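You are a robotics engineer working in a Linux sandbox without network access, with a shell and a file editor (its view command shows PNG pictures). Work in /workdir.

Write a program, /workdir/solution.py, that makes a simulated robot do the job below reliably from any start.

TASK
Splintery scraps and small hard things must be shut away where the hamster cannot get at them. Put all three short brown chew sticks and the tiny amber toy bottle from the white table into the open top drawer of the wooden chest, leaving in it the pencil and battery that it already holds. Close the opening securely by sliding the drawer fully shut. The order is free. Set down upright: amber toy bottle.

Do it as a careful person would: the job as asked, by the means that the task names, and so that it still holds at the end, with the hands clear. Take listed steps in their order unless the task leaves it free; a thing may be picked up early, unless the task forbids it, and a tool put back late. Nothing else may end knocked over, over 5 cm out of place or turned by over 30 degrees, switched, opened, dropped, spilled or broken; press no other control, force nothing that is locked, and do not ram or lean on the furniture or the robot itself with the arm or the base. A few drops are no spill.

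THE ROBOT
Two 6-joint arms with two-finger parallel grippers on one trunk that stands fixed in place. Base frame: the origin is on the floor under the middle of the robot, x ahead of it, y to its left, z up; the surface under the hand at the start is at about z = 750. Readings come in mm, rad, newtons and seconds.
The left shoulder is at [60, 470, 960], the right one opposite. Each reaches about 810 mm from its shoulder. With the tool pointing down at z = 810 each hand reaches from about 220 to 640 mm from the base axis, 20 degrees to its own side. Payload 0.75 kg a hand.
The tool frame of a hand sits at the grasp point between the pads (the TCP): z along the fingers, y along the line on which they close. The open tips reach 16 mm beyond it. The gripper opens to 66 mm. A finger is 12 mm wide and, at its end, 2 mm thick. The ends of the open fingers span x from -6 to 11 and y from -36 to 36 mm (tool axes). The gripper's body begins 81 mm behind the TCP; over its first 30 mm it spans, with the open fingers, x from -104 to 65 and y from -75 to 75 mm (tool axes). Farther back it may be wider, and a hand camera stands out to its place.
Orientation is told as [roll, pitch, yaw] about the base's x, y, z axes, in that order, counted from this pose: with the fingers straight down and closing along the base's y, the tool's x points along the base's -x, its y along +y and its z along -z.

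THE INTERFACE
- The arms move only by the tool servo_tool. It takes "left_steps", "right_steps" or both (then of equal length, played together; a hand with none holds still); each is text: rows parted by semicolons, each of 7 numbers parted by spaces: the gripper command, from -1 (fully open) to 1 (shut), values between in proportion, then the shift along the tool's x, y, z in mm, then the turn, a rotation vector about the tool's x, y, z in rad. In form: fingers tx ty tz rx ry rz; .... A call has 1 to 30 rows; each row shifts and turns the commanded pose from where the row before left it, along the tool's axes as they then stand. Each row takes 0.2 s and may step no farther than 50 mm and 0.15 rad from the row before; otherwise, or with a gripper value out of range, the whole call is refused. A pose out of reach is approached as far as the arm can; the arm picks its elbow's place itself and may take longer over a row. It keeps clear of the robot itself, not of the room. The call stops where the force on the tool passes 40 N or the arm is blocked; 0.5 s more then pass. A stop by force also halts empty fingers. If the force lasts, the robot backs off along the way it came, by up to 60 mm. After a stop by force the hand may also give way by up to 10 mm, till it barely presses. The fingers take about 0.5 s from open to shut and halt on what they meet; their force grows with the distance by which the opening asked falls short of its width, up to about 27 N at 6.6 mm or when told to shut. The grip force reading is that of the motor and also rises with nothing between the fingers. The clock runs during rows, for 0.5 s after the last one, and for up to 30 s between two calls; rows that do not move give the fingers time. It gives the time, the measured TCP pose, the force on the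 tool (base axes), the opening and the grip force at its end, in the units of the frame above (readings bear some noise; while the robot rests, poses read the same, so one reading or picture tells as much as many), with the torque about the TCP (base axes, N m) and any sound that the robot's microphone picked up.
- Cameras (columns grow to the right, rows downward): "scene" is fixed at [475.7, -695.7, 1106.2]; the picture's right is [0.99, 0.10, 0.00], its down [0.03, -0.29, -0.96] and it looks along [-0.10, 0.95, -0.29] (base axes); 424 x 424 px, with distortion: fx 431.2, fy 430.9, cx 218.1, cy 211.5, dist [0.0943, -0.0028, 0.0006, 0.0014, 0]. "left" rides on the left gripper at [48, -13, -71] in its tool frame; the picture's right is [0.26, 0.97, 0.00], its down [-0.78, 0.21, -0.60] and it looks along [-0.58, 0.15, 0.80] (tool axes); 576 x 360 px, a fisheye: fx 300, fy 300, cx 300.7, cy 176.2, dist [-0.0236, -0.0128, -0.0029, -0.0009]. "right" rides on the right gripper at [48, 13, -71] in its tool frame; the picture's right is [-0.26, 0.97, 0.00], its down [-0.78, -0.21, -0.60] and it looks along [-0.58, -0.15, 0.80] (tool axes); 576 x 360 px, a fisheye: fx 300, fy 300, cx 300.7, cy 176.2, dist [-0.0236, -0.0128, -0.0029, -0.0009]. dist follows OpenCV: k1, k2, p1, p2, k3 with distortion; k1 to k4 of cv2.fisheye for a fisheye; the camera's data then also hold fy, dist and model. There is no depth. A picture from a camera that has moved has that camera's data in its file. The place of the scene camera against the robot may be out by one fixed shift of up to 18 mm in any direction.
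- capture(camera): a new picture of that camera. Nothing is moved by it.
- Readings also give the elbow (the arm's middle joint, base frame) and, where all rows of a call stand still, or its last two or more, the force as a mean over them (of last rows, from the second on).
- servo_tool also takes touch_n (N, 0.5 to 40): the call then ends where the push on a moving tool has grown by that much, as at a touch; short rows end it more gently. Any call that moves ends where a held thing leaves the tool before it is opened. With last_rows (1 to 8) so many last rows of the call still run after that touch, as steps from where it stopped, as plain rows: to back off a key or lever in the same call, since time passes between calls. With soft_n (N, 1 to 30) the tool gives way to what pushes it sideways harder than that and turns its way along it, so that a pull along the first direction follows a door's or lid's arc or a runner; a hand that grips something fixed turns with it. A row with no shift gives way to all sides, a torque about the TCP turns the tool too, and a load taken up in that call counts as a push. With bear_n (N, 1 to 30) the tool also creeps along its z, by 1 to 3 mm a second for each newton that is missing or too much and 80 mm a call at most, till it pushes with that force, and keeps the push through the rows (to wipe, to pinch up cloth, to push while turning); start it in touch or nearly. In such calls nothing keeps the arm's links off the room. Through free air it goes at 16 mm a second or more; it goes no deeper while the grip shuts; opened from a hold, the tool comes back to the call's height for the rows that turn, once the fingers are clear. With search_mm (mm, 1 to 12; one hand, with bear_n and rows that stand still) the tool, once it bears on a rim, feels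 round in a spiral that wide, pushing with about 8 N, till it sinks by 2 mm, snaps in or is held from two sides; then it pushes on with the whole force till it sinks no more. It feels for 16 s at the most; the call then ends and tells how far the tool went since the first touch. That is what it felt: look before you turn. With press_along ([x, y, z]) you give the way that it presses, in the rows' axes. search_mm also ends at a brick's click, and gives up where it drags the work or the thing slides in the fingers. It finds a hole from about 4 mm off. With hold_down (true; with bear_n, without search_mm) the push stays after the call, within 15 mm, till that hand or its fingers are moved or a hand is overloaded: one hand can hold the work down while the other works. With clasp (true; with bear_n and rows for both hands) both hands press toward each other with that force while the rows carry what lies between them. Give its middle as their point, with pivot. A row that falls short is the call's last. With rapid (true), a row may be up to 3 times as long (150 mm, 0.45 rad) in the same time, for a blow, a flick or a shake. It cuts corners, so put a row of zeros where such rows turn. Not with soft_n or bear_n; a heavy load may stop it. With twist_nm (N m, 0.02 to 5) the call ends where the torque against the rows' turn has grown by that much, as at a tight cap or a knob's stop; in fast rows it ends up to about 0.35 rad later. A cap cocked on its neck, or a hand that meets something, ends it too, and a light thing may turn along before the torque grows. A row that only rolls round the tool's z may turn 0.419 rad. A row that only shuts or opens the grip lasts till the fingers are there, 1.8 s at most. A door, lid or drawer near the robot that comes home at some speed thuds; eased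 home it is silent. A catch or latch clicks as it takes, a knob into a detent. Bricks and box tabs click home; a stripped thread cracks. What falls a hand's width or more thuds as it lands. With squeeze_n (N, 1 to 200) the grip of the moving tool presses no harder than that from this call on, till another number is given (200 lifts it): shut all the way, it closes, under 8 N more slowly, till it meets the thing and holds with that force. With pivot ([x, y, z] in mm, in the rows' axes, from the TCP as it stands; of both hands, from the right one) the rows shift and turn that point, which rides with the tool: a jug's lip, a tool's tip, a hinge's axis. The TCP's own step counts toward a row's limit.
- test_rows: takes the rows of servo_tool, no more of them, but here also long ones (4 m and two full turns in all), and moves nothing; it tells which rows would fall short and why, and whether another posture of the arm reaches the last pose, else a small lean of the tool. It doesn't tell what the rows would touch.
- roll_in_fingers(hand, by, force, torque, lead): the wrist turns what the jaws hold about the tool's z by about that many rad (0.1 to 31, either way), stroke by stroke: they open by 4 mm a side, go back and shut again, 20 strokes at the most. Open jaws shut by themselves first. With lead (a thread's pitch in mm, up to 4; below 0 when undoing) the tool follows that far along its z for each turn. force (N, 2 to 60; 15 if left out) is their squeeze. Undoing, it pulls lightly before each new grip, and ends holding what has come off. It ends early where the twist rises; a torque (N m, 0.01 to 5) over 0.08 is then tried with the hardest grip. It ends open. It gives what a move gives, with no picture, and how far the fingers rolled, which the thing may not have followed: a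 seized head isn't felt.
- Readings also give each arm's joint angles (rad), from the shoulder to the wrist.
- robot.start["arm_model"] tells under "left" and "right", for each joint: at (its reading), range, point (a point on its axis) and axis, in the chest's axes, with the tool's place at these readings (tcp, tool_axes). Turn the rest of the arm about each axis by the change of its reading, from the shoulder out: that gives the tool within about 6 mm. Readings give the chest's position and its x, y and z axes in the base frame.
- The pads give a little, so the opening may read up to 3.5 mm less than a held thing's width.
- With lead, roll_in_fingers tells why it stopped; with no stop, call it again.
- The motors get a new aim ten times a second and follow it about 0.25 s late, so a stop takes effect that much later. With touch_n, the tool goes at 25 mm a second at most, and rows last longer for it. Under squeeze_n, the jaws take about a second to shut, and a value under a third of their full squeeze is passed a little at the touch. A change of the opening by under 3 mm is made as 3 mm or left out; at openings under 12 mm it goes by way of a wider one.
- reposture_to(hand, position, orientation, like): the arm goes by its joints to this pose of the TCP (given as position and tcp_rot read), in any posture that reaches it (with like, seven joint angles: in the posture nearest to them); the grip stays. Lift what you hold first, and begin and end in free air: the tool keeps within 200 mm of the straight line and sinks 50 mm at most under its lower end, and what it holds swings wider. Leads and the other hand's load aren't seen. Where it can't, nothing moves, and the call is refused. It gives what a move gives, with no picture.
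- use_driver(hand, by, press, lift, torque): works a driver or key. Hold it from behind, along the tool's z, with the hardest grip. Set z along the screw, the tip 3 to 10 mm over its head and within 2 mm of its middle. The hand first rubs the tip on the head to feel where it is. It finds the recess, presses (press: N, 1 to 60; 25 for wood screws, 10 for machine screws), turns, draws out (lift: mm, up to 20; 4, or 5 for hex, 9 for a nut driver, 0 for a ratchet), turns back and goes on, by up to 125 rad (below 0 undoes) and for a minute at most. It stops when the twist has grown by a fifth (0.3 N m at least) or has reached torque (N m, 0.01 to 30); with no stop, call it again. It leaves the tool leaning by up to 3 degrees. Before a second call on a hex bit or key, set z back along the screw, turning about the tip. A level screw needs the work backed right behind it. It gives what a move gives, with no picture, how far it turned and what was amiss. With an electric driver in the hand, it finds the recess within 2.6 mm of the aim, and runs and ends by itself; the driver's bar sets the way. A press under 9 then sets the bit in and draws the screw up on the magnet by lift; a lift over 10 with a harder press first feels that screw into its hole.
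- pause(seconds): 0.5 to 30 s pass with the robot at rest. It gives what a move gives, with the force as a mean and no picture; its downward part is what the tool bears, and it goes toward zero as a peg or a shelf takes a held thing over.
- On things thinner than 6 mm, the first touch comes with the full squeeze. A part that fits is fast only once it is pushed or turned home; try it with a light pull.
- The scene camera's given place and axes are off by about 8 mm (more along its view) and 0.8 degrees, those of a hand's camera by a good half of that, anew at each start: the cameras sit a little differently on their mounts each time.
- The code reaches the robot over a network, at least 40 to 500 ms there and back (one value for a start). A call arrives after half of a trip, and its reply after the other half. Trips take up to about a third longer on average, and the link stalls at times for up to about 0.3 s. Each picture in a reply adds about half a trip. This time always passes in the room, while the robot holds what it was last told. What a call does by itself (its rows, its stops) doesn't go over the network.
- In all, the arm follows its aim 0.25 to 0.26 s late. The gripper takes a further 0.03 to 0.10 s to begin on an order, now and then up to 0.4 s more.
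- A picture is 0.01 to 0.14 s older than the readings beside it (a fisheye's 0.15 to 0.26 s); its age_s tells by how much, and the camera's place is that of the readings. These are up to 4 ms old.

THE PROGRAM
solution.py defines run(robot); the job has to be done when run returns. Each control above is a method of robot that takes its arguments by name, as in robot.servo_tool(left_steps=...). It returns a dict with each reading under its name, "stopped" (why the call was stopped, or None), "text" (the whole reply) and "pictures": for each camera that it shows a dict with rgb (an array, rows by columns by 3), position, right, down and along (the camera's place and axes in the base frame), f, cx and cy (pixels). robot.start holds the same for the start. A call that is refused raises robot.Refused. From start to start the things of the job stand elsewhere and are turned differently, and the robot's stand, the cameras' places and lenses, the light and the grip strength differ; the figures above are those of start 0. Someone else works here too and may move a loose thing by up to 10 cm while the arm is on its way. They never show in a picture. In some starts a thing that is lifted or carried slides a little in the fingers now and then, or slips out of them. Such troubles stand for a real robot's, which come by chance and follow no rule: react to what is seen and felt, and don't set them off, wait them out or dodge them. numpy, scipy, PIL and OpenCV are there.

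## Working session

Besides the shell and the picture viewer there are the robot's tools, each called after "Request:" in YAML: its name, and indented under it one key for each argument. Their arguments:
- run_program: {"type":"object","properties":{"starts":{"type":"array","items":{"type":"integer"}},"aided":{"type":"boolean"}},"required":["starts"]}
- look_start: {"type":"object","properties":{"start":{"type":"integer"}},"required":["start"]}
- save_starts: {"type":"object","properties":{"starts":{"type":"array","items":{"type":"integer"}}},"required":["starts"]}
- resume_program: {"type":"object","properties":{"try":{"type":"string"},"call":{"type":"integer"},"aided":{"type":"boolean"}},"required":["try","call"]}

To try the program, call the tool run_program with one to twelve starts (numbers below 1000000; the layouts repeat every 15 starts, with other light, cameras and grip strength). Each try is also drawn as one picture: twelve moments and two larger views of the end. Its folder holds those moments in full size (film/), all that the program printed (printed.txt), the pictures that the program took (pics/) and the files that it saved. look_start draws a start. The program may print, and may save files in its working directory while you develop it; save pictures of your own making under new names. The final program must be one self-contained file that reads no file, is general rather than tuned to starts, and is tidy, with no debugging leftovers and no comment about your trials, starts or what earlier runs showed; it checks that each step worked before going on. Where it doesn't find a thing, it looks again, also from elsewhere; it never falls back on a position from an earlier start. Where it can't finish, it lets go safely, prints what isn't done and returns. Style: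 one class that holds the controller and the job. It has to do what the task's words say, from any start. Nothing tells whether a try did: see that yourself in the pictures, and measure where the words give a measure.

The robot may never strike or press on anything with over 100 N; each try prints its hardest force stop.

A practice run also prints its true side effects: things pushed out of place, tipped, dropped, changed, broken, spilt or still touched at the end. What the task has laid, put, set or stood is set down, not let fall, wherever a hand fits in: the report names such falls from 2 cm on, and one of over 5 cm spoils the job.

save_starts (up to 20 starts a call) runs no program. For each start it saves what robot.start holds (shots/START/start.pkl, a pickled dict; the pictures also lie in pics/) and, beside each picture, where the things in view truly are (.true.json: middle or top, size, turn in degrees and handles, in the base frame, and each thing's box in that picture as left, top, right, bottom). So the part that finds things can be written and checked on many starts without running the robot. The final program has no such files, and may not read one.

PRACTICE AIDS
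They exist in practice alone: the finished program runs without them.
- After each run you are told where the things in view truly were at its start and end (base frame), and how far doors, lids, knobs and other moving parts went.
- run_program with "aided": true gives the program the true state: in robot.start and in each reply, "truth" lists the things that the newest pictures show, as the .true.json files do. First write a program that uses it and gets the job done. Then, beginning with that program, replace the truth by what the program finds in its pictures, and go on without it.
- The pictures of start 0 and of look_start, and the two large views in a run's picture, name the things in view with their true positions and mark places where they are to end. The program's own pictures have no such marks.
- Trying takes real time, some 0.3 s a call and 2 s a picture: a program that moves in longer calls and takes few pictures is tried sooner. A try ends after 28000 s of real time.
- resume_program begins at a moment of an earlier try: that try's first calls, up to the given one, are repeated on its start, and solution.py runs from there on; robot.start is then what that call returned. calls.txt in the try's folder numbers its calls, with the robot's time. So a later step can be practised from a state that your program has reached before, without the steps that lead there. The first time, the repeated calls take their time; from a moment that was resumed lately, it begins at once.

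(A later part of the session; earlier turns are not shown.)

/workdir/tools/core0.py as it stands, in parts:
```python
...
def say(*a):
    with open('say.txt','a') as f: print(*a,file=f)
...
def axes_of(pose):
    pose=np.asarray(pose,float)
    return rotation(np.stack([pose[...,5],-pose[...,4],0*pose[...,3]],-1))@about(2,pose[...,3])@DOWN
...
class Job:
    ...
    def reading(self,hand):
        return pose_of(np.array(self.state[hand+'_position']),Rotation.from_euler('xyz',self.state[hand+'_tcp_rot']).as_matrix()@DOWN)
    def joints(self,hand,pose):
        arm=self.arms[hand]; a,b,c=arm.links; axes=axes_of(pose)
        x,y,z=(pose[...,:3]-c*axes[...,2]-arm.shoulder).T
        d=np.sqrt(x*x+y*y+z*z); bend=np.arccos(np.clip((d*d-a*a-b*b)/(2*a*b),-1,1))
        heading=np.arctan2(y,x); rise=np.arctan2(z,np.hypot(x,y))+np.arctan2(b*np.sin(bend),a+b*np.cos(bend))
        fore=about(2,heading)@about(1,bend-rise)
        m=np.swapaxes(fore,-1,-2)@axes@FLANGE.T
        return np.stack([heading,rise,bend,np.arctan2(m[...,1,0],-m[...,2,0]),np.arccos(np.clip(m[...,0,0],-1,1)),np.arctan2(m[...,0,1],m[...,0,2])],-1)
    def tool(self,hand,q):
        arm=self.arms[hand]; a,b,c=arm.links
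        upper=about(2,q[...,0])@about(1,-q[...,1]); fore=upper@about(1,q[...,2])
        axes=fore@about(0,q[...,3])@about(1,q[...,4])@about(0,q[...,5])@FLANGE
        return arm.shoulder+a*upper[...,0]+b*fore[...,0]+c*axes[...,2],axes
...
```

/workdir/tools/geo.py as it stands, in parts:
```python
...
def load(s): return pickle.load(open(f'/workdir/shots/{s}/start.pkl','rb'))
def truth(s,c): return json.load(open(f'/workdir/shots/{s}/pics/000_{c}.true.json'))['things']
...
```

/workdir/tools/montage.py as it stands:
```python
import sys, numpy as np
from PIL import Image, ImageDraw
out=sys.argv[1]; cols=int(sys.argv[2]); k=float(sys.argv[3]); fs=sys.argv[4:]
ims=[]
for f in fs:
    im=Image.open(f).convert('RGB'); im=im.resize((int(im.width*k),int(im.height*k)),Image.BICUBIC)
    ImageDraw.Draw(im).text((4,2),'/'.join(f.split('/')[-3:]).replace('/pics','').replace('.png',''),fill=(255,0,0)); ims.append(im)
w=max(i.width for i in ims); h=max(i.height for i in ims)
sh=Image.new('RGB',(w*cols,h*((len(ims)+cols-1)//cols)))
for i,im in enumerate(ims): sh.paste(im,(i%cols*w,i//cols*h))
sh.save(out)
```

```bash
cd /workdir && cat > tools/fric2.py <<'E'
import sys,types; sys.path.insert(0,'/workdir/tools')
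from core0 import *
np.set_printoptions(precision=2,suppress=True,linewidth=200)
for run in sys.argv[1:]:
    L=pickle.load(open(f'runs/{run}/log.pkl','rb')); h='left'
    j=Job(types.SimpleNamespace(start=L[0][1])); X=[];Y=[]
    for k,r,e in L:
        if k!='go' or e[0]!=h: continue
        if r['stopped']: break
        j.state=r; q=j.joints(h,j.reading(h)); d=(j.joints(h,e[2])-q)*1000
        p,A=j.tool(h,q); J=np.array([(j.tool(h,q+1e-5*v)[0]-p)/1e-5/1000 for v in np.eye(6)]).T
        Jw=np.array([((lambda t:t[0]-200*t[1][:,2])(j.tool(h,q+1e-5*v))-(p-200*A[:,2]))/1e-5/1000 for v in np.eye(6)]).T
        F=np.array(r[h+'_ft_force'])
        print('%3.0f'%r['time'],'defl',d.round(),'Jw^T F',(Jw.T@F)[:3],'J^T F',(J.T@F)[:5],'M',r[h+'_wrist_torque'],F)
E
python3 tools/fric2.py 008_start0 008_start9
```

```text
  5 defl [  1. -12.  -6.   3.  -3.   5.] Jw^T F [-0.31  1.31  2.52] J^T F [-0.31 -3.03  6.86 -0.13  4.34] M [-0.07, -0.35, 0.02] [-20.3   7.9  -9.5]
  8 defl [ 0. -5. 10. -1. -6. -2.] Jw^T F [0.28 1.69 0.59] J^T F [ 0.29 -0.42  2.69  0.11  2.1 ] M [-0.12, -0.31, 0.0] [-9.   5.5 -1. ]
 12 defl [ 2.  7. 11.  3. -5.  5.] Jw^T F [-0.2   0.01 -0.41] J^T F [-0.2   0.5  -0.9  -0.08 -0.49] M [-0.18, -0.25, 0.04] [ 2.2 -1.2  0.9]
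 16 defl [  1.   0.  12.  -8. -12.  -2.] Jw^T F [0.31 2.3  1.62] J^T F [ 0.4  -4.47  8.39  0.1   6.77] M [-0.34, -0.11, -0.04] [-20.   26.2  -7.9]
 20 defl [ -5.  10.  -2.  14.   9. -10.] Jw^T F [-0.18 -2.78 -1.57] J^T F [-0.13  0.02 -4.37 -0.15 -2.8 ] M [-0.12, -0.32, 0.07] [13.9 -1.6  3.2]
 70 defl [ -7. -16.  -0.  14.  -0. -10.] Jw^T F [ 0.1   1.02 -2.04] J^T F [ 0.11  1.59 -2.61  0.05 -0.57] M [0.01, 0.37, -0.03] [2.7 0.2 6.4]
 72 defl [ -5. -15. -16.   6.  -1.  -7.] Jw^T F [0.29 2.18 1.83] J^T F [ 0.3  -0.49  4.49  0.19  2.66] M [0.01, 0.34, 0.0] [-12.    5.4  -2.4]
 76 defl [ -0. -17.  -2.  12.   8.  -6.] Jw^T F [-0.03  1.74 -2.13] J^T F [-0.03  2.68 -3.06 -0.02 -0.93] M [0.16, 0.33, -0.07] [ 3.2 -1.3  6.8]
 79 defl [  5. -15. -13.   5.   2.   3.] Jw^T F [-0.93  2.46  3.19] J^T F [-1.04 -1.05  6.7  -0.32  3.51] M [0.03, -0.67, 0.05] [-18.4   3.2   3.7]
 81 defl [ 11. -19. -21.  12. -13.   3.] Jw^T F [-1.45  6.05  3.35] J^T F [-1.64  0.94  8.45 -0.46  5.1 ] M [0.22, -0.43, 0.29] [-28.4   4.4  11.8]
 84 defl [ 14. -15. -17.  12. -18.   5.] Jw^T F [-2.21  5.58  3.36] J^T F [-2.55  0.74  8.2  -0.61  4.84] M [0.41, -0.38, 0.15] [-28.5   1.8  10.2]
 86 defl [ 20. -15. -18.   6. -26.  12.] Jw^T F [-2.04  5.56  3.7 ] J^T F [-2.4   0.53  8.72 -0.5   5.02] M [0.01, 0.58, 0.05] [-30.5   2.5   9.6]
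 88 defl [ 15. -12. -15.  18. -27.  -7.] Jw^T F [-2.02  5.45  3.74] J^T F [-2.45  0.47  8.72 -0.41  4.99] M [0.1, 0.46, -0.02] [-31.6   2.4   9.1]
 91 defl [ 15. -10. -13.  23. -29. -13.] Jw^T F [-2.09  5.65  3.44] J^T F [-2.57  0.91  8.18 -0.37  4.75] M [0.14, 0.49, -0.03] [-32.3   2.1   9.5]
 93 defl [ 18.  -9. -13.   7. -26.   9.] Jw^T F [-1.83  5.03  3.76] J^T F [-2.24  0.14  8.65 -0.3   4.88] M [0.0, 0.55, 0.05] [-34.3   2.9   8.1]
 96 defl [ 18.  -9. -18.  11. -22.  -4.] Jw^T F [-2.09  4.94  3.27] J^T F [-2.61  0.47  7.74 -0.3   4.47] M [0.12, 0.53, -0.05] [-34.4   2.1   8.2]
 98 defl [ 16.  -0.  -8.  14. -23.  -2.] Jw^T F [-1.65  4.04  3.73] J^T F [-2.09 -0.94  8.71 -0.21  4.98] M [-0.15, 0.23, 0.02] [-39.4   3.6   6.7]
  6 defl [ 2. -1. -6.  2.  1.  1.] Jw^T F [-0.84  1.43  2.44] J^T F [-0.84 -2.08  5.96 -0.38  3.51] M [-0.01, -0.37, -0.01] [-17.5  -3.2  -7.4]
  8 defl [-3. -4.  7.  4. -3. -3.] Jw^T F [ 0.32  2.11 -1.92] J^T F [ 0.32  2.68 -2.49  0.14 -0.56] M [-0.09, 0.36, -0.01] [2.8 0.7 6. ]
 12 defl [ 1. -2. 11.  7. -8.  0.] Jw^T F [-0.16  1.98 -1.67] J^T F [-0.16  2.4  -2.08 -0.07 -0.41] M [-0.05, 0.38, 0.0] [2.1 0.  5.2]
 16 defl [-4.  0. -2. -6. -3.  3.] Jw^T F [0.48 1.51 2.21] J^T F [ 0.52 -1.93  5.65  0.2   3.44] M [-0.3, -0.27, -0.02] [-11.8  12.6  -5.6]
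 19 defl [ 6. 20. 11. -1. -0.  5.] Jw^T F [-0.24 -2.35 -1.38] J^T F [-0.23  0.05 -3.79 -0.17 -2.4 ] M [0.09, -0.35, 0.05] [11.9 -1.8  2.9]
 37 defl [ -3.  28.  50.  -9. -30.   4.] Jw^T F [-0.05  1.9  -0.87] J^T F [-0.04 -0.09  1.12 -0.01  1.98] M [-0.31, -0.14, -0.03] [-6.6  7.4  0.3]
 38 defl [ -3.  60.  40.  -9. -28.   2.] Jw^T F [ 0.14 -3.81 -0.37] J^T F [ 0.09  3.41 -7.6   0.05 -7.22] M [0.26, 0.24, 0.03] [ 24.  -27.   -0.2]
 40 defl [-4.  2. 14. -9. -9.  2.] Jw^T F [ 0.1   2.74 -1.9 ] J^T F [ 0.09  3.94 -3.1   0.04 -1.2 ] M [0.33, 0.18, -0.02] [ 4.1 -4.4  5.3]
 42 defl [ -4.   3.  15. -10.  -7.   2.] Jw^T F [-0.19  1.68 -1.37] J^T F [-0.2   2.88 -2.56 -0.06 -1.19] M [0.32, 0.17, -0.04] [ 3.7 -4.7  3.2]
 44 defl [ -0.   0.  -9. -10.   4.   2.] Jw^T F [ 0.57  1.78 -0.66] J^T F [ 0.59 -0.95  2.06  0.2   2.72] M [-0.34, -0.18, -0.03] [-8.2 10.9 -1. ]
 46 defl [-2. 33. 12. -7. -7. -3.] Jw^T F [ 0.24 -2.93 -1.81] J^T F [ 0.22  0.56 -5.3   0.11 -3.49] M [0.19, 0.19, -0.04] [ 10.7 -13.8   0.1]
 48 defl [ -2.  -2.   8. -11.  -6.   7.] Jw^T F [ 0.35  2.17 -1.92] J^T F [ 0.35  2.68 -2.43  0.16 -0.51] M [0.26, 0.26, 0.06] [ 2.2 -1.6  5.9]
 50 defl [ -3.  -2.  12. -12. -11.  10.] Jw^T F [ 0.13  1.99 -1.54] J^T F [ 0.13  2.37 -1.92  0.06 -0.39] M [0.21, 0.26, 0.06] [ 1.4 -1.4  5. ]
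 51 defl [ -4.  -0.  15. -13. -15.  11.] Jw^T F [ 0.41  2.3  -1.88] J^T F [ 0.41  2.91 -2.49  0.16 -0.61] M [0.23, 0.3, 0.07] [ 2.6 -1.9  5.7]
 53 defl [  0.  31.  -7. -11.   4.   6.] Jw^T F [-0.02 -3.43  2.48] J^T F [-0.02 -3.58  2.64 -0.02  0.15] M [-0.28, -0.23, 0.0] [-0.5  0.6 -8.5]
 55 defl [ 4.  8. 13. -6. -7.  9.] Jw^T F [-0.03  1.6   1.78] J^T F [-0.01 -4.06  7.44 -0.01  5.66] M [-0.19, -0.26, 0.03] [-21.6  18.3  -6.2]
 57 defl [ 3.  1. 16. -8. -9. 10.] Jw^T F [-0.    2.53 -1.96] J^T F [-0.01  3.58 -3.02  0.   -1.05] M [0.18, 0.3, 0.03] [ 4.  -3.4  5.7]
 59 defl [  2.   1.  16.  -8. -16.  10.] Jw^T F [-0.62  2.09 -1.7 ] J^T F [-0.62  3.09 -2.7  -0.21 -1.  ] M [0.21, 0.27, 0.02] [ 3.1 -4.1  4.3]
 61 defl [ -3.   5.  18.  -9. -15.   7.] Jw^T F [ 0.82  2.25 -1.91] J^T F [ 0.81  3.46 -3.12  0.28 -1.21] M [0.24, 0.3, 0.04] [ 5.6 -2.8  4.4]
 63 defl [-1. 47.  9. -8. -7.  3.] Jw^T F [-0.14 -4.7   2.25] J^T F [-0.15 -4.04  1.59 -0.06 -0.66] M [-0.14, -0.28, 0.0] [ 2.3 -2.3 -7.5]
 64 defl [ -0.  37.  70.  -5. -38.   1.] Jw^T F [-0.27  2.17 -0.7 ] J^T F [-0.27 -1.61  3.08 -0.09  3.77] M [-0.22, -0.23, -0.02] [-14.7  11.9  -4.3]
 67 defl [ 5. 19. 13. -2. -9.  3.] Jw^T F [-0.41 -2.46 -1.56] J^T F [-0.46  0.17 -4.18 -0.27 -2.62] M [0.19, 0.34, -0.04] [12.5 -4.1  1.5]
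 70 defl [ -1. -13.  10.   7. -12.  -8.] Jw^T F [-0.46  1.58 -1.78] J^T F [-0.52  2.27 -2.48 -0.18 -0.69] M [0.11, 0.37, -0.08] [ 2.  -2.1  6.3]
 73 defl [  4. -14.  -9.  -2. -16.   0.] Jw^T F [-0.31  4.38  3.79] J^T F [-0.36 -0.35  8.51 -0.1   4.72] M [-0.45, -1.09, -0.07] [-25.1   3.7   8.4]
 75 defl [  4. -17.  -9.   3. -28. -25.] Jw^T F [-0.94  5.88  4.45] J^T F [-1.06 -0.14 10.47 -0.31  6.02] M [-0.3, -1.45, -0.39] [-32.4   2.7  10.5]
 77 defl [  8. -17.  -9.  -3. -31. -16.] Jw^T F [-0.31  7.08  3.37] J^T F [-0.36  1.65  8.8  -0.09  5.43] M [-0.32, -0.54, -0.35] [-31.3   4.   13.6]
 79 defl [ 12. -14.  -5.  -3. -35. -10.] Jw^T F [-0.88  6.7   3.25] J^T F [-1.03  1.62  8.33 -0.23  5.07] M [-0.16, -0.46, -0.31] [-30.9   2.2  12.3]
 81 defl [ 15.  -5. -10.   4. -39.  -3.] Jw^T F [-1.89  5.71  3.48] J^T F [-2.25  0.84  8.35 -0.42  4.87] M [0.1, 0.67, -0.15] [-30.6  -0.5  10.2]
 84 defl [ 18.   0. -14.   3. -40.   4.] Jw^T F [-2.35  5.06  4.78] J^T F [-2.83 -0.77 10.62 -0.46  5.84] M [-0.1, 0.36, -0.06] [-36.8  -0.8   8.1]
 86 defl [ 18.   4. -18.   5. -37.  -1.] Jw^T F [-2.65  4.28  4.61] J^T F [-3.25 -1.22 10.11 -0.45  5.5 ] M [0.0, 0.76, -0.04] [-36.3  -1.5   6.7]
 88 defl [ 19.   9. -12.  -3. -41.   6.] Jw^T F [-2.95  4.42  4.24] J^T F [-3.63 -0.95  9.61 -0.46  5.36] M [0.08, 0.71, -0.09] [-38.2  -1.8   7.2]
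```

```bash
cd /workdir && cat > exp.py <<'E'
def run(robot):
    j=Job(robot); h='left'; arm=j.arms[h]; arm.grip=1.
    def P(x,t,y=407,z=835):
        t=np.radians(t); psi=np.arctan2(y-470,x-60)
        pose=np.array([0,0,0,0,t*np.cos(psi),t*np.sin(psi)]); pose[:3]=[x,y,z]-16*axes_of(pose)[:,2]; return pose
    def go(command,speed=40):
        d=command-arm.command; n=int(np.ceil(max(np.linalg.norm(d[:3]),220*np.linalg.norm(d[3:]),1e-3)/(.2*speed)))
        path=arm.command+np.linspace(0,1,n+1)[:,None]*d; axes=axes_of(path); back=np.swapaxes(axes[:-1],1,2)
        rows=np.c_[np.full(n,arm.grip),np.einsum('nij,nj->ni',back,np.diff(path[:,:3],axis=0)),Rotation.from_matrix(back@axes[1:]).as_rotvec()]
        arm.command=command
        j.state=robot.servo_tool(left_steps=';'.join(' '.join('%.5f'%v for v in r) for r in rows))
        q=j.joints(h,j.reading(h))
        say(command[:3],j.reading(h)[:3],'defl',(1000*(j.joints(h,command)-q)).round(),j.state[h+'_ft_force'],[t['now'] for t in j.state['truth'] if t['name'].endswith('drawer')][:1],j.state[h+'_joint angles'],j.state[h+'_wrist_torque'],bool(j.state['stopped']))
        if j.state['stopped']: arm.command=j.reading(h)
    x0=690
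    go(P(x0,41)); go(P(x0,22)); b=j.joints(h,P(x0,22))[2]; say(b)
    for t in range(25,56,3):
        xs=np.arange(600,800,.25); x=xs[np.argmin([abs(j.joints(h,P(x,t))[2]-b) for x in xs])]
        go(P(x,t))
        if j.state['stopped']: break
    robot.capture(camera='left')
    go(P(700,35))
E
cat tools/core0.py exp.py > solution.py
```

```text
(no output)
```

Request:
resume_program:
  try: "008_start9"
  call: 56
  aided: true

```text
start 9: the program ran to its end; ended at 106 s after 12 calls; force stops 2, the hardest at 70 N; side effects: none; picture: runs/011_start9/film.png
truly, at the start (base frame, mm): chew stick middle [306.0, 131.0, 755.0], turned 8.0 degrees; top right craft chest drawer inside top [623.0, 506.0, 790.0], turned -90.0 degrees; chew stick middle [479.0, 114.0, 755.0], turned 3.0 degrees; chew stick middle [536.0, 162.0, 755.0], turned -21.0 degrees; amber toy bottle middle [442.0, 35.0, 766.0], turned -116.0 degrees; top right craft chest drawer middle [569.0, 506.0, 805.0], slid to 340.0 (shut 0.0, open 343.0); feed bowl middle [610.0, -10.0, 767.0], turned -90.0 degrees; apple piece middle [573.0, -153.0, 767.0], turned 72.0 degrees; bamboo feeding tongs middle [621.0, -90.0, 754.0], turned -90.0 degrees; pencil middle [594.0, 509.0, 794.0], turned -73.0 degrees; tongs arm middle [622.0, -79.0, 754.0], turned to -0.0 degrees (shut 0.0, open 8.0); teaspoon middle [630.0, 80.0, 757.0], turned 5.0 degrees; carrot cube middle [577.0, -232.0, 767.0], turned 73.0 degrees; apple piece middle [608.0, -212.0, 767.0], turned -84.0 degrees; wooden board middle [615.0, -220.0, 756.0], turned -88.0 degrees
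truly, at the end (base frame, mm): chew stick middle [306.0, 131.0, 755.0], turned 8.0 degrees; chew stick middle [479.0, 114.0, 755.0], turned 3.0 degrees; chew stick middle [536.0, 162.0, 755.0], turned -21.0 degrees; amber toy bottle middle [442.0, 35.0, 766.0], turned -116.0 degrees; top right craft chest drawer middle [909.0, 506.0, 805.0], slid to 0.0 (shut 0.0, open 343.0); second right craft chest drawer middle [908.0, 506.0, 681.0], slid to 0.0 (shut 0.0, open 343.0); teaspoon middle [630.0, 80.0, 757.0], turned 5.0 degrees; egg mini sushi middle [582.0, -436.0, 765.0], turned -105.0 degrees; carrot mini sushi middle [585.0, -404.0, 765.0], turned -56.0 degrees; mini sushi roll middle [582.0, -468.0, 765.0], turned -69.0 degrees; third right craft chest drawer middle [908.0, 506.0, 552.0], slid to 0.0 (shut 0.0, open 343.0); carrot cube middle [584.0, -503.0, 765.0], turned -93.0 degrees; carrot mini sushi middle [610.0, -417.0, 765.0], turned -101.0 degrees; food pellet middle [575.0, -280.0, 768.0], turned -87.0 degrees; egg mini sushi middle [613.0, -449.0, 765.0], turned -96.0 degrees; mini sushi roll middle [612.0, -481.0, 765.0], turned -114.0 degrees
truly, parts that move: top right craft chest drawer slides from 0 (shut) to 343 (open) mm: 340 at the start, -0 to 340 on the way, 0 at the end; tongs arm turns from 0 (shut) to 8 (open) degrees: -0 at the start, -0 to -0 on the way, -0 at the end; second right craft chest drawer slides from 0 (shut) to 343 (open) mm: 0 at the start, 0 to 0 on the way, 0 at the end; third right craft chest drawer slides from 0 (shut) to 343 (open) mm: 0 at the start, 0 to 0 on the way, 0 at the end
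```

```bash
cd /workdir && cut -c1-220 runs/011_start9/say.txt
```

```text
[679.6 408.  847.1] [676.3 407.6 833.9] defl [  2.  20.   1. -10.  -6.   7.] [20.2, -1.5, -6.7] [35.6] [0.101, 0.705, 0.0, 1.435, -0.01, 0.312, 0.106] [-0.03, 0.42, 0.01] False
[684.  407.6 849.8] [682.2 406.8 857.3] defl [  2. -26. -28.  -2.  16.  -0.] [-24.3, 2.3, -0.3] [35.6] [0.101, 0.815, 0.0, 1.028, -0.003, 0.901, 0.099] [-0.03, -0.32, -0.01] False
0.8058791975517945
[694.3 407.7 849.5] [692.6 405.7 858. ] defl [  3. -23. -17.   2.   3.  -2.] [-11.5, 1.0, 3.9] [35.6] [0.101, 0.827, 0.0, 1.018, -0.002, 0.852, 0.099] [0.14, 0.29, 0.02] False
[704.3 407.7 849.1] [701.1 405.7 855.4] defl [  3. -19. -13.   0.  -9.   1.] [-22.5, 1.9, 1.5] [35.6] [0.099, 0.84, 0.0, 1.018, 0.003, 0.799, 0.094] [0.11, 0.37, 0.01] False
[714.  407.8 848.7] [710.4 405.5 857.6] defl [  5. -22. -10.  -3. -19.   3.] [-20.4, 1.7, 6.4] [35.6] [0.099, 0.846, 0.0, 1.012, 0.0, 0.749, 0.094] [-0.05, 0.35, 0.01] False
[723.6 407.8 848.3] [717.9 405.4 856.5] defl [  5. -26. -16.  -2. -24.   4.] [-26.2, 2.3, 9.7] [27.7] [0.098, 0.853, 0.0, 1.014, -0.003, 0.695, 0.098] [0.01, 0.67, -0.04] False
[732.7 407.9 847.8] [727.  405.2 856. ] defl [  6. -27. -17.  -5. -25.   2.] [-29.2, 2.0, 9.0] [18.0] [0.098, 0.866, 0.0, 1.016, -0.003, 0.63, 0.091] [0.15, 0.6, 0.0] False
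[741.5 407.9 847.3] [736.8 404.9 855.2] defl [  5. -25. -16.   2. -20.  -5.] [-19.4, 0.6, 9.3] [7.7] [0.096, 0.88, 0.0, 1.016, 0.002, 0.56, 0.086] [0.15, 0.62, -0.02] False
[749.9 408.  846.7] [744.2 404.8 854.3] defl [  5. -28. -20.  -1. -24.   0.] [-16.4, 0.7, 11.9] [-0.0] [0.094, 0.89, 0.0, 1.019, 0.002, 0.497, 0.087] [0.16, 0.69, -0.04] False
[757.8 408.  846.1] [743.8 404.6 853.9] defl [  8. -44. -25.  -7. -84.  10.] [-4.4, 1.0, 4.3] [-0.0] [0.096, 0.888, 0.0, 1.026, -0.005, 0.492, 0.096] [0.04, -0.18, -0.1] True
[690.9 407.9 848.1] [690.4 409.2 832.9] defl [-2. 27.  2.  1. 13.  0.] [23.7, -2.1, -5.7] [0.0] [0.096, 0.777, 0.0, 1.258, 0.0, 0.508, 0.098] [0.12, 0.31, -0.03] False
```

```bash
cd /workdir
ls runs/008_start0/pics | head -50 | tr '\n' ' '; python3 tools/montage.py view/m.png 3 0.85 $(ls runs/008_start0/pics/*.png | grep -v scene | sed -n '3,14p')
```

```text
000_left.json 000_left.png 000_right.json 000_right.png 000_scene.json 000_scene.png 003_left.json 003_left.png 006_left.json 006_left.png 009_left.json 009_left.png 011_left.json 011_left.png 015_right.json 015_right.png 018_right.json 018_right.png 020_right.json 020_right.png 021_scene.json 021_scene.png 024_right.json 024_right.png 027_right.json 027_right.png 029_right.json 029_right.png 034_right.json 034_right.png 036_right.json 036_right.png 039_right.json 039_right.png 044_right.json 044_right.png 046_right.json 046_right.png 048_right.json 048_right.png 058_left.json 058_left.png 072_left.json 072_left.png 073_scene.json 073_scene.png 078_left.json 078_left.png 
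```

View /workdir/view/m.png

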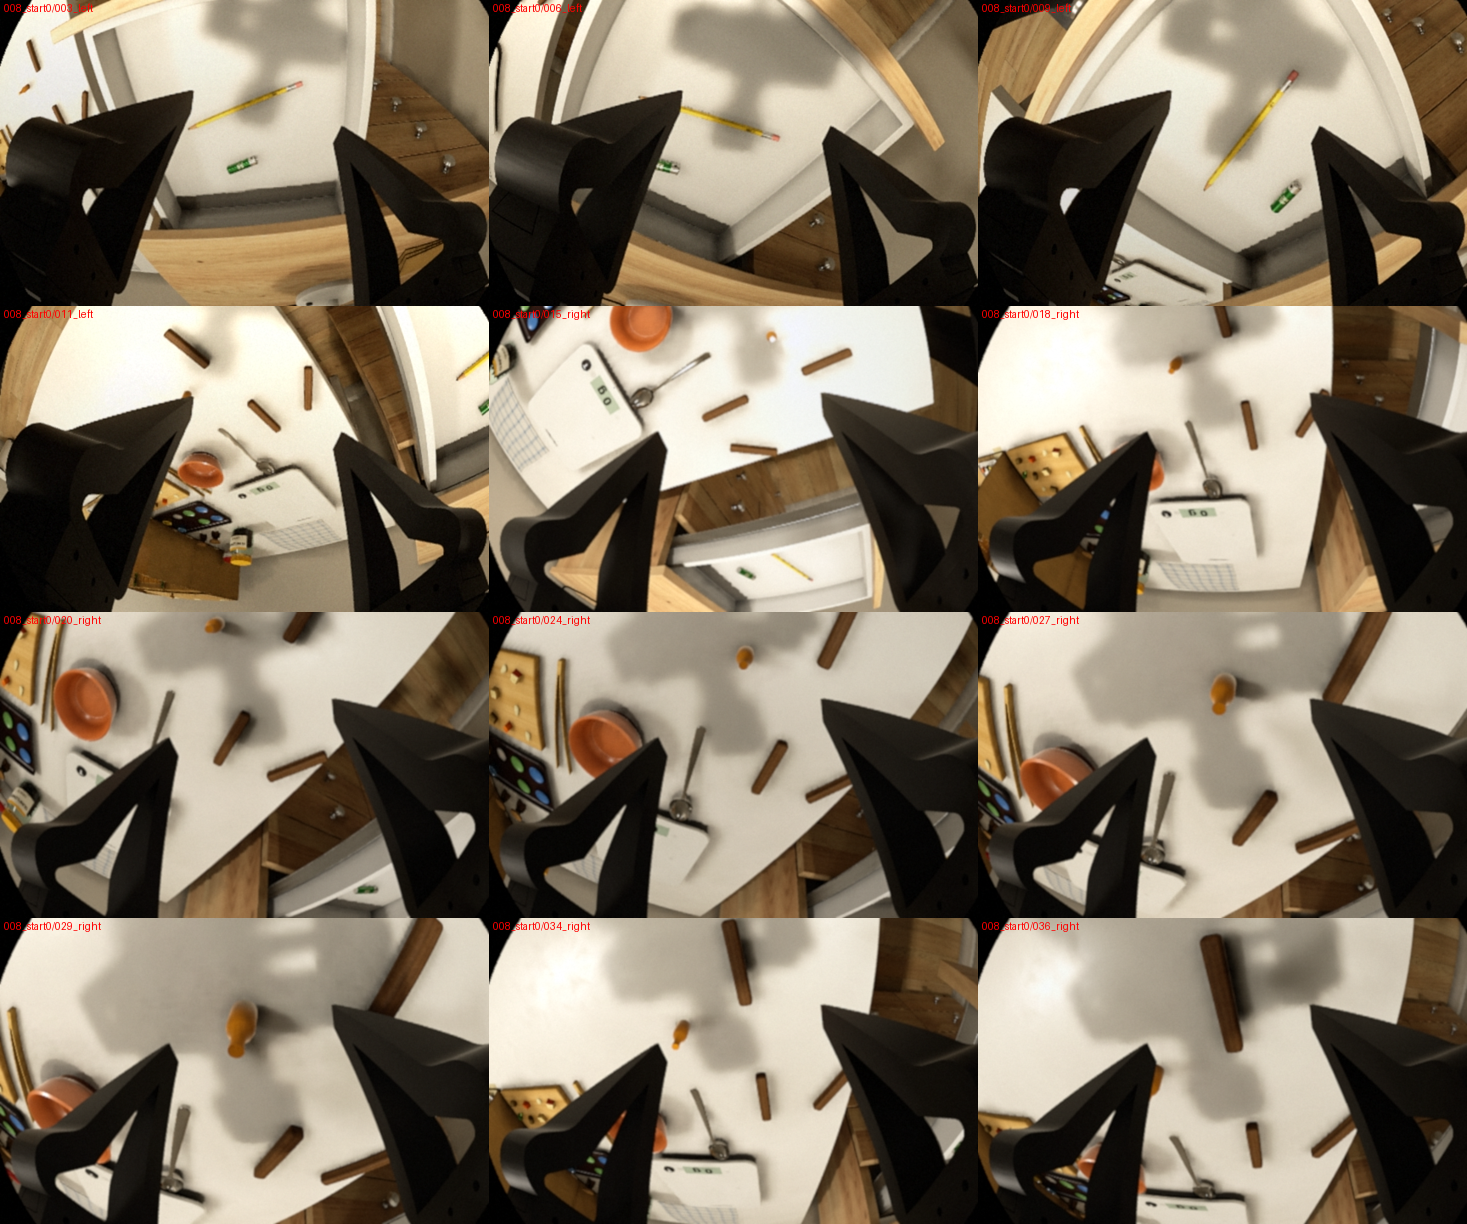

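```bash
cd /workdir
cat tools/seg0.py; python3 - <<'E'
import sys; sys.path.insert(0,'tools')
from geo import *
for s in range(15):
    T={}
    for c in ('scene','left','right'):
        for t in truth(s,c):
            if t['name'] in('chew stick','amber toy bottle'): T[tuple(t['centre'])]=t
    o=[]
    for t in T.values():
        x,y,_=t['centre']; r=np.hypot(x-60,y+470); l=np.hypot(x-60,y-470)
        a=(t['yaw']-np.degrees(np.arctan2(y+470,x-60))+90)%180-90; b=(t['yaw']-np.degrees(np.arctan2(y-470,x-60))+90)%180-90
        o.append('%s(%d,%d) R%d/%d L%d/%d'%(t['name'][0],x,y,r,a,l,b))
    print(s,' | '.join(o))
p=load(0)['pictures']['left']; print({k:v for k,v in p.items() if k!='rgb'})
E
```

```text
import sys; sys.path.insert(0,'/workdir/tools')
from geo import *
def balance(rgb):
    im=cv2.GaussianBlur(rgb.astype(np.float32),(0,0),0.7)
    lo=im.min(2); hi=im.max(2)
    m=(lo>0.55*np.percentile(lo,95))&(hi<250)&(lo>0.6*hi)
    w=np.median(im[m],0) if m.sum()>500 else np.ones(3)
    return im*(w.mean()/w).astype(np.float32)
def blobs(rgb):
    im=balance(rgb); R,G,B=im.transpose(2,0,1)
    c=(R-B)/(R+B+20)
    n,lab,st,cen=cv2.connectedComponentsWithStats((c>0.22).astype(np.uint8))
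    return im,c,n,lab,st,cen
def contour(im,lab,i):
    m=(lab==i).astype(np.uint8); x,y,w,h=cv2.boundingRect(m); x0,y0=max(x-6,0),max(y-6,0)
    sl=np.s_[y0:y+h+6,x0:x+w+6]; m=m[sl]; B=im[sl][...,2]
    near=cv2.dilate(m,np.ones((5,5))); ring=(cv2.dilate(m,np.ones((9,9)))-near).astype(np.float32)
    bg=cv2.GaussianBlur(B*ring,(0,0),3)/(cv2.GaussianBlur(ring,(0,0),3)+1e-6); fg=np.median(B[m>0])
    a=np.clip((bg-B)/np.maximum(bg-fg,5),0,1)*near; a[cv2.erode(m,np.ones((3,3)))>0]=1
    A=cv2.resize(a.astype(np.float32),None,fx=4,fy=4,interpolation=cv2.INTER_LINEAR)>0.5
    cs=cv2.findContours(A.astype(np.uint8),cv2.RETR_EXTERNAL,cv2.CHAIN_APPROX_NONE)[0]
    c=max(cs,key=len)[:,0]; return (c+.5)/4-.5+[x0,y0], np.percentile(B[ring>0],10)
def model(t):
    c=np.array(t['centre'],float); c[2]=np.mean(t['foot_top_z']); Rz=Rot.from_euler('z',t['yaw'],degrees=True).as_matrix()
    a=np.linspace(0,2*np.pi,24,endpoint=False)
    if 'stick' in t['name']:
        a=np.arange(8)*np.pi/4+np.pi/8; r=5.5/np.cos(np.pi/8)
        return c+np.vstack([np.c_[np.full(8,x),r*np.cos(a),r*np.sin(a)] for x in(-35,35)])@Rz.T
    if 'bottle' in t['name']: return c+np.vstack([np.c_[r*np.cos(a),r*np.sin(a),np.full(24,z-16.5)] for r,z in((5.7,0),(6,18),(2.7,33))])
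    if 'bowl' in t['name']: return c+np.vstack([np.c_[r*np.cos(a),r*np.sin(a),np.full(24,z-16.5)] for r,z in((22,0),(41.5,33))])
DIR=np.c_[np.cos(np.arange(24)*np.pi/12),np.sin(np.arange(24)*np.pi/12)]
def pnp(p,things):
    im,c,n,lab,st,cen=blobs(p['rgb']); R=camR(p); obs=[]
    for t in things:
        if not any(k in t['name'] for k in('stick','bottle','bowl')) or t['tilt']>3: continue
        M=model(t); uv=proj(p,M); area=cv2.contourArea(cv2.convexHull(uv.astype(np.float32)))
        best=None
        for i in range(1,n):
            d=np.linalg.norm(cen[i]-uv.mean(0))
            if d<40 and 0.55<st[i,4]/area<1.4 and (best is None or d<best[0]): best=(d,i)
        if best is None: continue
        i=best[1]; x,y,w,h=st[i,:4]
        if x<3 or y<3 or x+w>573 or y+h>357: continue
        con,lo=contour(im,lab,i)
        if lo<45: continue
        obs.append((M,(con@DIR.T).max(0),t['name']))
    d=[t for t in things if t['name'].endswith('inside')]
    def res(x):
        Rr=Rot.from_rotvec(x[3:6]).as_matrix()@R
        return np.concatenate([((proj_c(p,(M-p['position']-x[:3])@Rr)@DIR.T).max(0)-s+x[6]) for M,s,_ in obs]+[x[:3]/30])
    if len(obs)<3: return None
    o=least_squares(res,np.zeros(7),loss='soft_l1',f_scale=.7,x_scale=[1,1,1,.003,.003,.003,1])
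    f=o.fun[:-3].reshape(len(obs),-1)
    return p['position']+o.x[:3],Rot.from_rotvec(o.x[3:6]).as_matrix()@R,np.sqrt((f**2).mean(1)),o.x[6]
if __name__=='__main__':
    np.set_printoptions(precision=1,suppress=True,linewidth=200)
    for s in (0,7,6):
        L=pickle.load(open(f'runs/003_start{s}/log.pkl','rb'))
        for k,r,e in L:
            if k!='cap': continue
            h,last=e; p=r['pictures'][h]; o=pnp(p,r['truth'])
            if o is None: continue
            pos,R,f,g=o
            Rt=tool_R(last[h+'_tcp_rot']); t=np.array(last[h+'_position']); dR=R@camR(p).T
            tcp=pos+dR@(t-p['position']); w=np.degrees(Rot.from_matrix(dR).as_rotvec())
            print(s,t.round(),np.degrees(last[h+'_tcp_rot']).round(),'rms',f,'dtcp',tcp-t,'tool',(tcp-t)@Rt,'w',w,'wtool',w@Rt)
0 c(430,-114) R513/-37 L691/63 | c(577,-101) R635/-31 L770/51 | c(567,-25) R674/-69 L708/16 | a(483,-168) R519/-44 L765/47
1 c(360,-130) R453/-48 L670/63 | c(343,-178) R406/-77 L707/34 | c(518,-209) R527/7 L819/-87 | a(516,-147) R558/0 L767/89
2 c(334,-120) R444/5 L650/-57 | c(507,-82) R591/89 L710/1 | c(624,-64) R694/-86 L776/-7 | a(378,-111) R479/-15 L662/-85
3 c(300,-10) R518/-61 L536/64 | c(401,-133) R479/-10 L692/-85 | c(577,-93) R639/9 L764/-86 | a(478,-9) R622/18 L635/-65
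4 c(362,-126) R457/-80 L668/31 | c(346,-29) R525/-74 L575/43 | c(451,-95) R541/21 L687/-59 | a(523,-87) R600/6 L724/-83
5 c(266,-300) R267/38 L797/-26 | c(377,-275) R372/27 L809/-54 | c(595,-282) R567/-24 L922/49 | a(336,-389) R287/63 L902/-27
6 c(281,-181) R363/-55 L687/68 | c(456,-157) R504/-57 L741/38 | c(550,-113) R606/75 L761/-18 | a(476,-227) R481/-29 L811/60
7 c(444,-116) R522/-30 L700/68 | c(600,-68) R673/-80 L762/0 | c(492,-70) R588/-32 L691/61 | a(321,-55) R490/26 L586/-32
8 c(446,-236) R451/57 L804/-29 | c(342,-301) R328/-88 L820/11 | c(621,-196) R624/-70 L870/5 | a(439,-309) R411/56 L866/-35
9 c(306,131) R649/-59 L418/62 | c(479,114) R718/-51 L549/43 | c(536,162) R791/-74 L566/11 | a(442,35) R633/11 L578/-67
10 c(318,-167) R397/45 L687/-17 | c(499,-37) R616/2 L670/-83 | c(507,-117) R569/-56 L737/34 | a(276,-73) R451/51 L584/1
11 c(345,-58) R500/69 L600/6 | c(555,-98) R619/-84 L753/0 | c(489,-93) R571/55 L707/-30 | a(350,-111) R461/-62 L649/52
12 c(259,-174) R356/64 L674/13 | c(465,-216) R478/83 L796/-4 | c(600,-116) R645/-37 L796/43 | a(303,-122) R424/69 L639/12
13 c(334,-178) R400/22 L703/-43 | c(603,-182) R614/15 L848/-86 | c(481,-198) R501/79 L789/-10 | a(425,-251) R425/61 L808/-24
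14 c(381,-22) R551/89 L587/20 | c(517,-26) R637/-37 L674/54 | c(572,-95) R634/-27 L762/56 | a(406,-148) R472/31 L708/-45
{'position': array([ 393.2,  233.1, 1048.3]), 'right': array([-0.2549,  0.9669,  0.0091]), 'down': array([0.7827, 0.2008, 0.5891]), 'along': array([ 0.5678,  0.1573, -0.808 ]), 'f': 300.0, 'cx': 300.7, 'cy': 176.2, 'fy': 300.0, 'dist': array([-0.0236, -0.0128, -0.0029, -0.0009]), 'model': 'fisheye', 'age_s': 0.202}
```

```bash
cd /workdir && python3 tools/montage.py view/m.png 4 0.66 $(for s in 5 8 9 12; do ls runs/008_start$s/pics/*left.png | sed -n '2,4p'; ls runs/008_start$s/pics/*right.png | sed -n '2p'; done)
```

```text
(no output)
```

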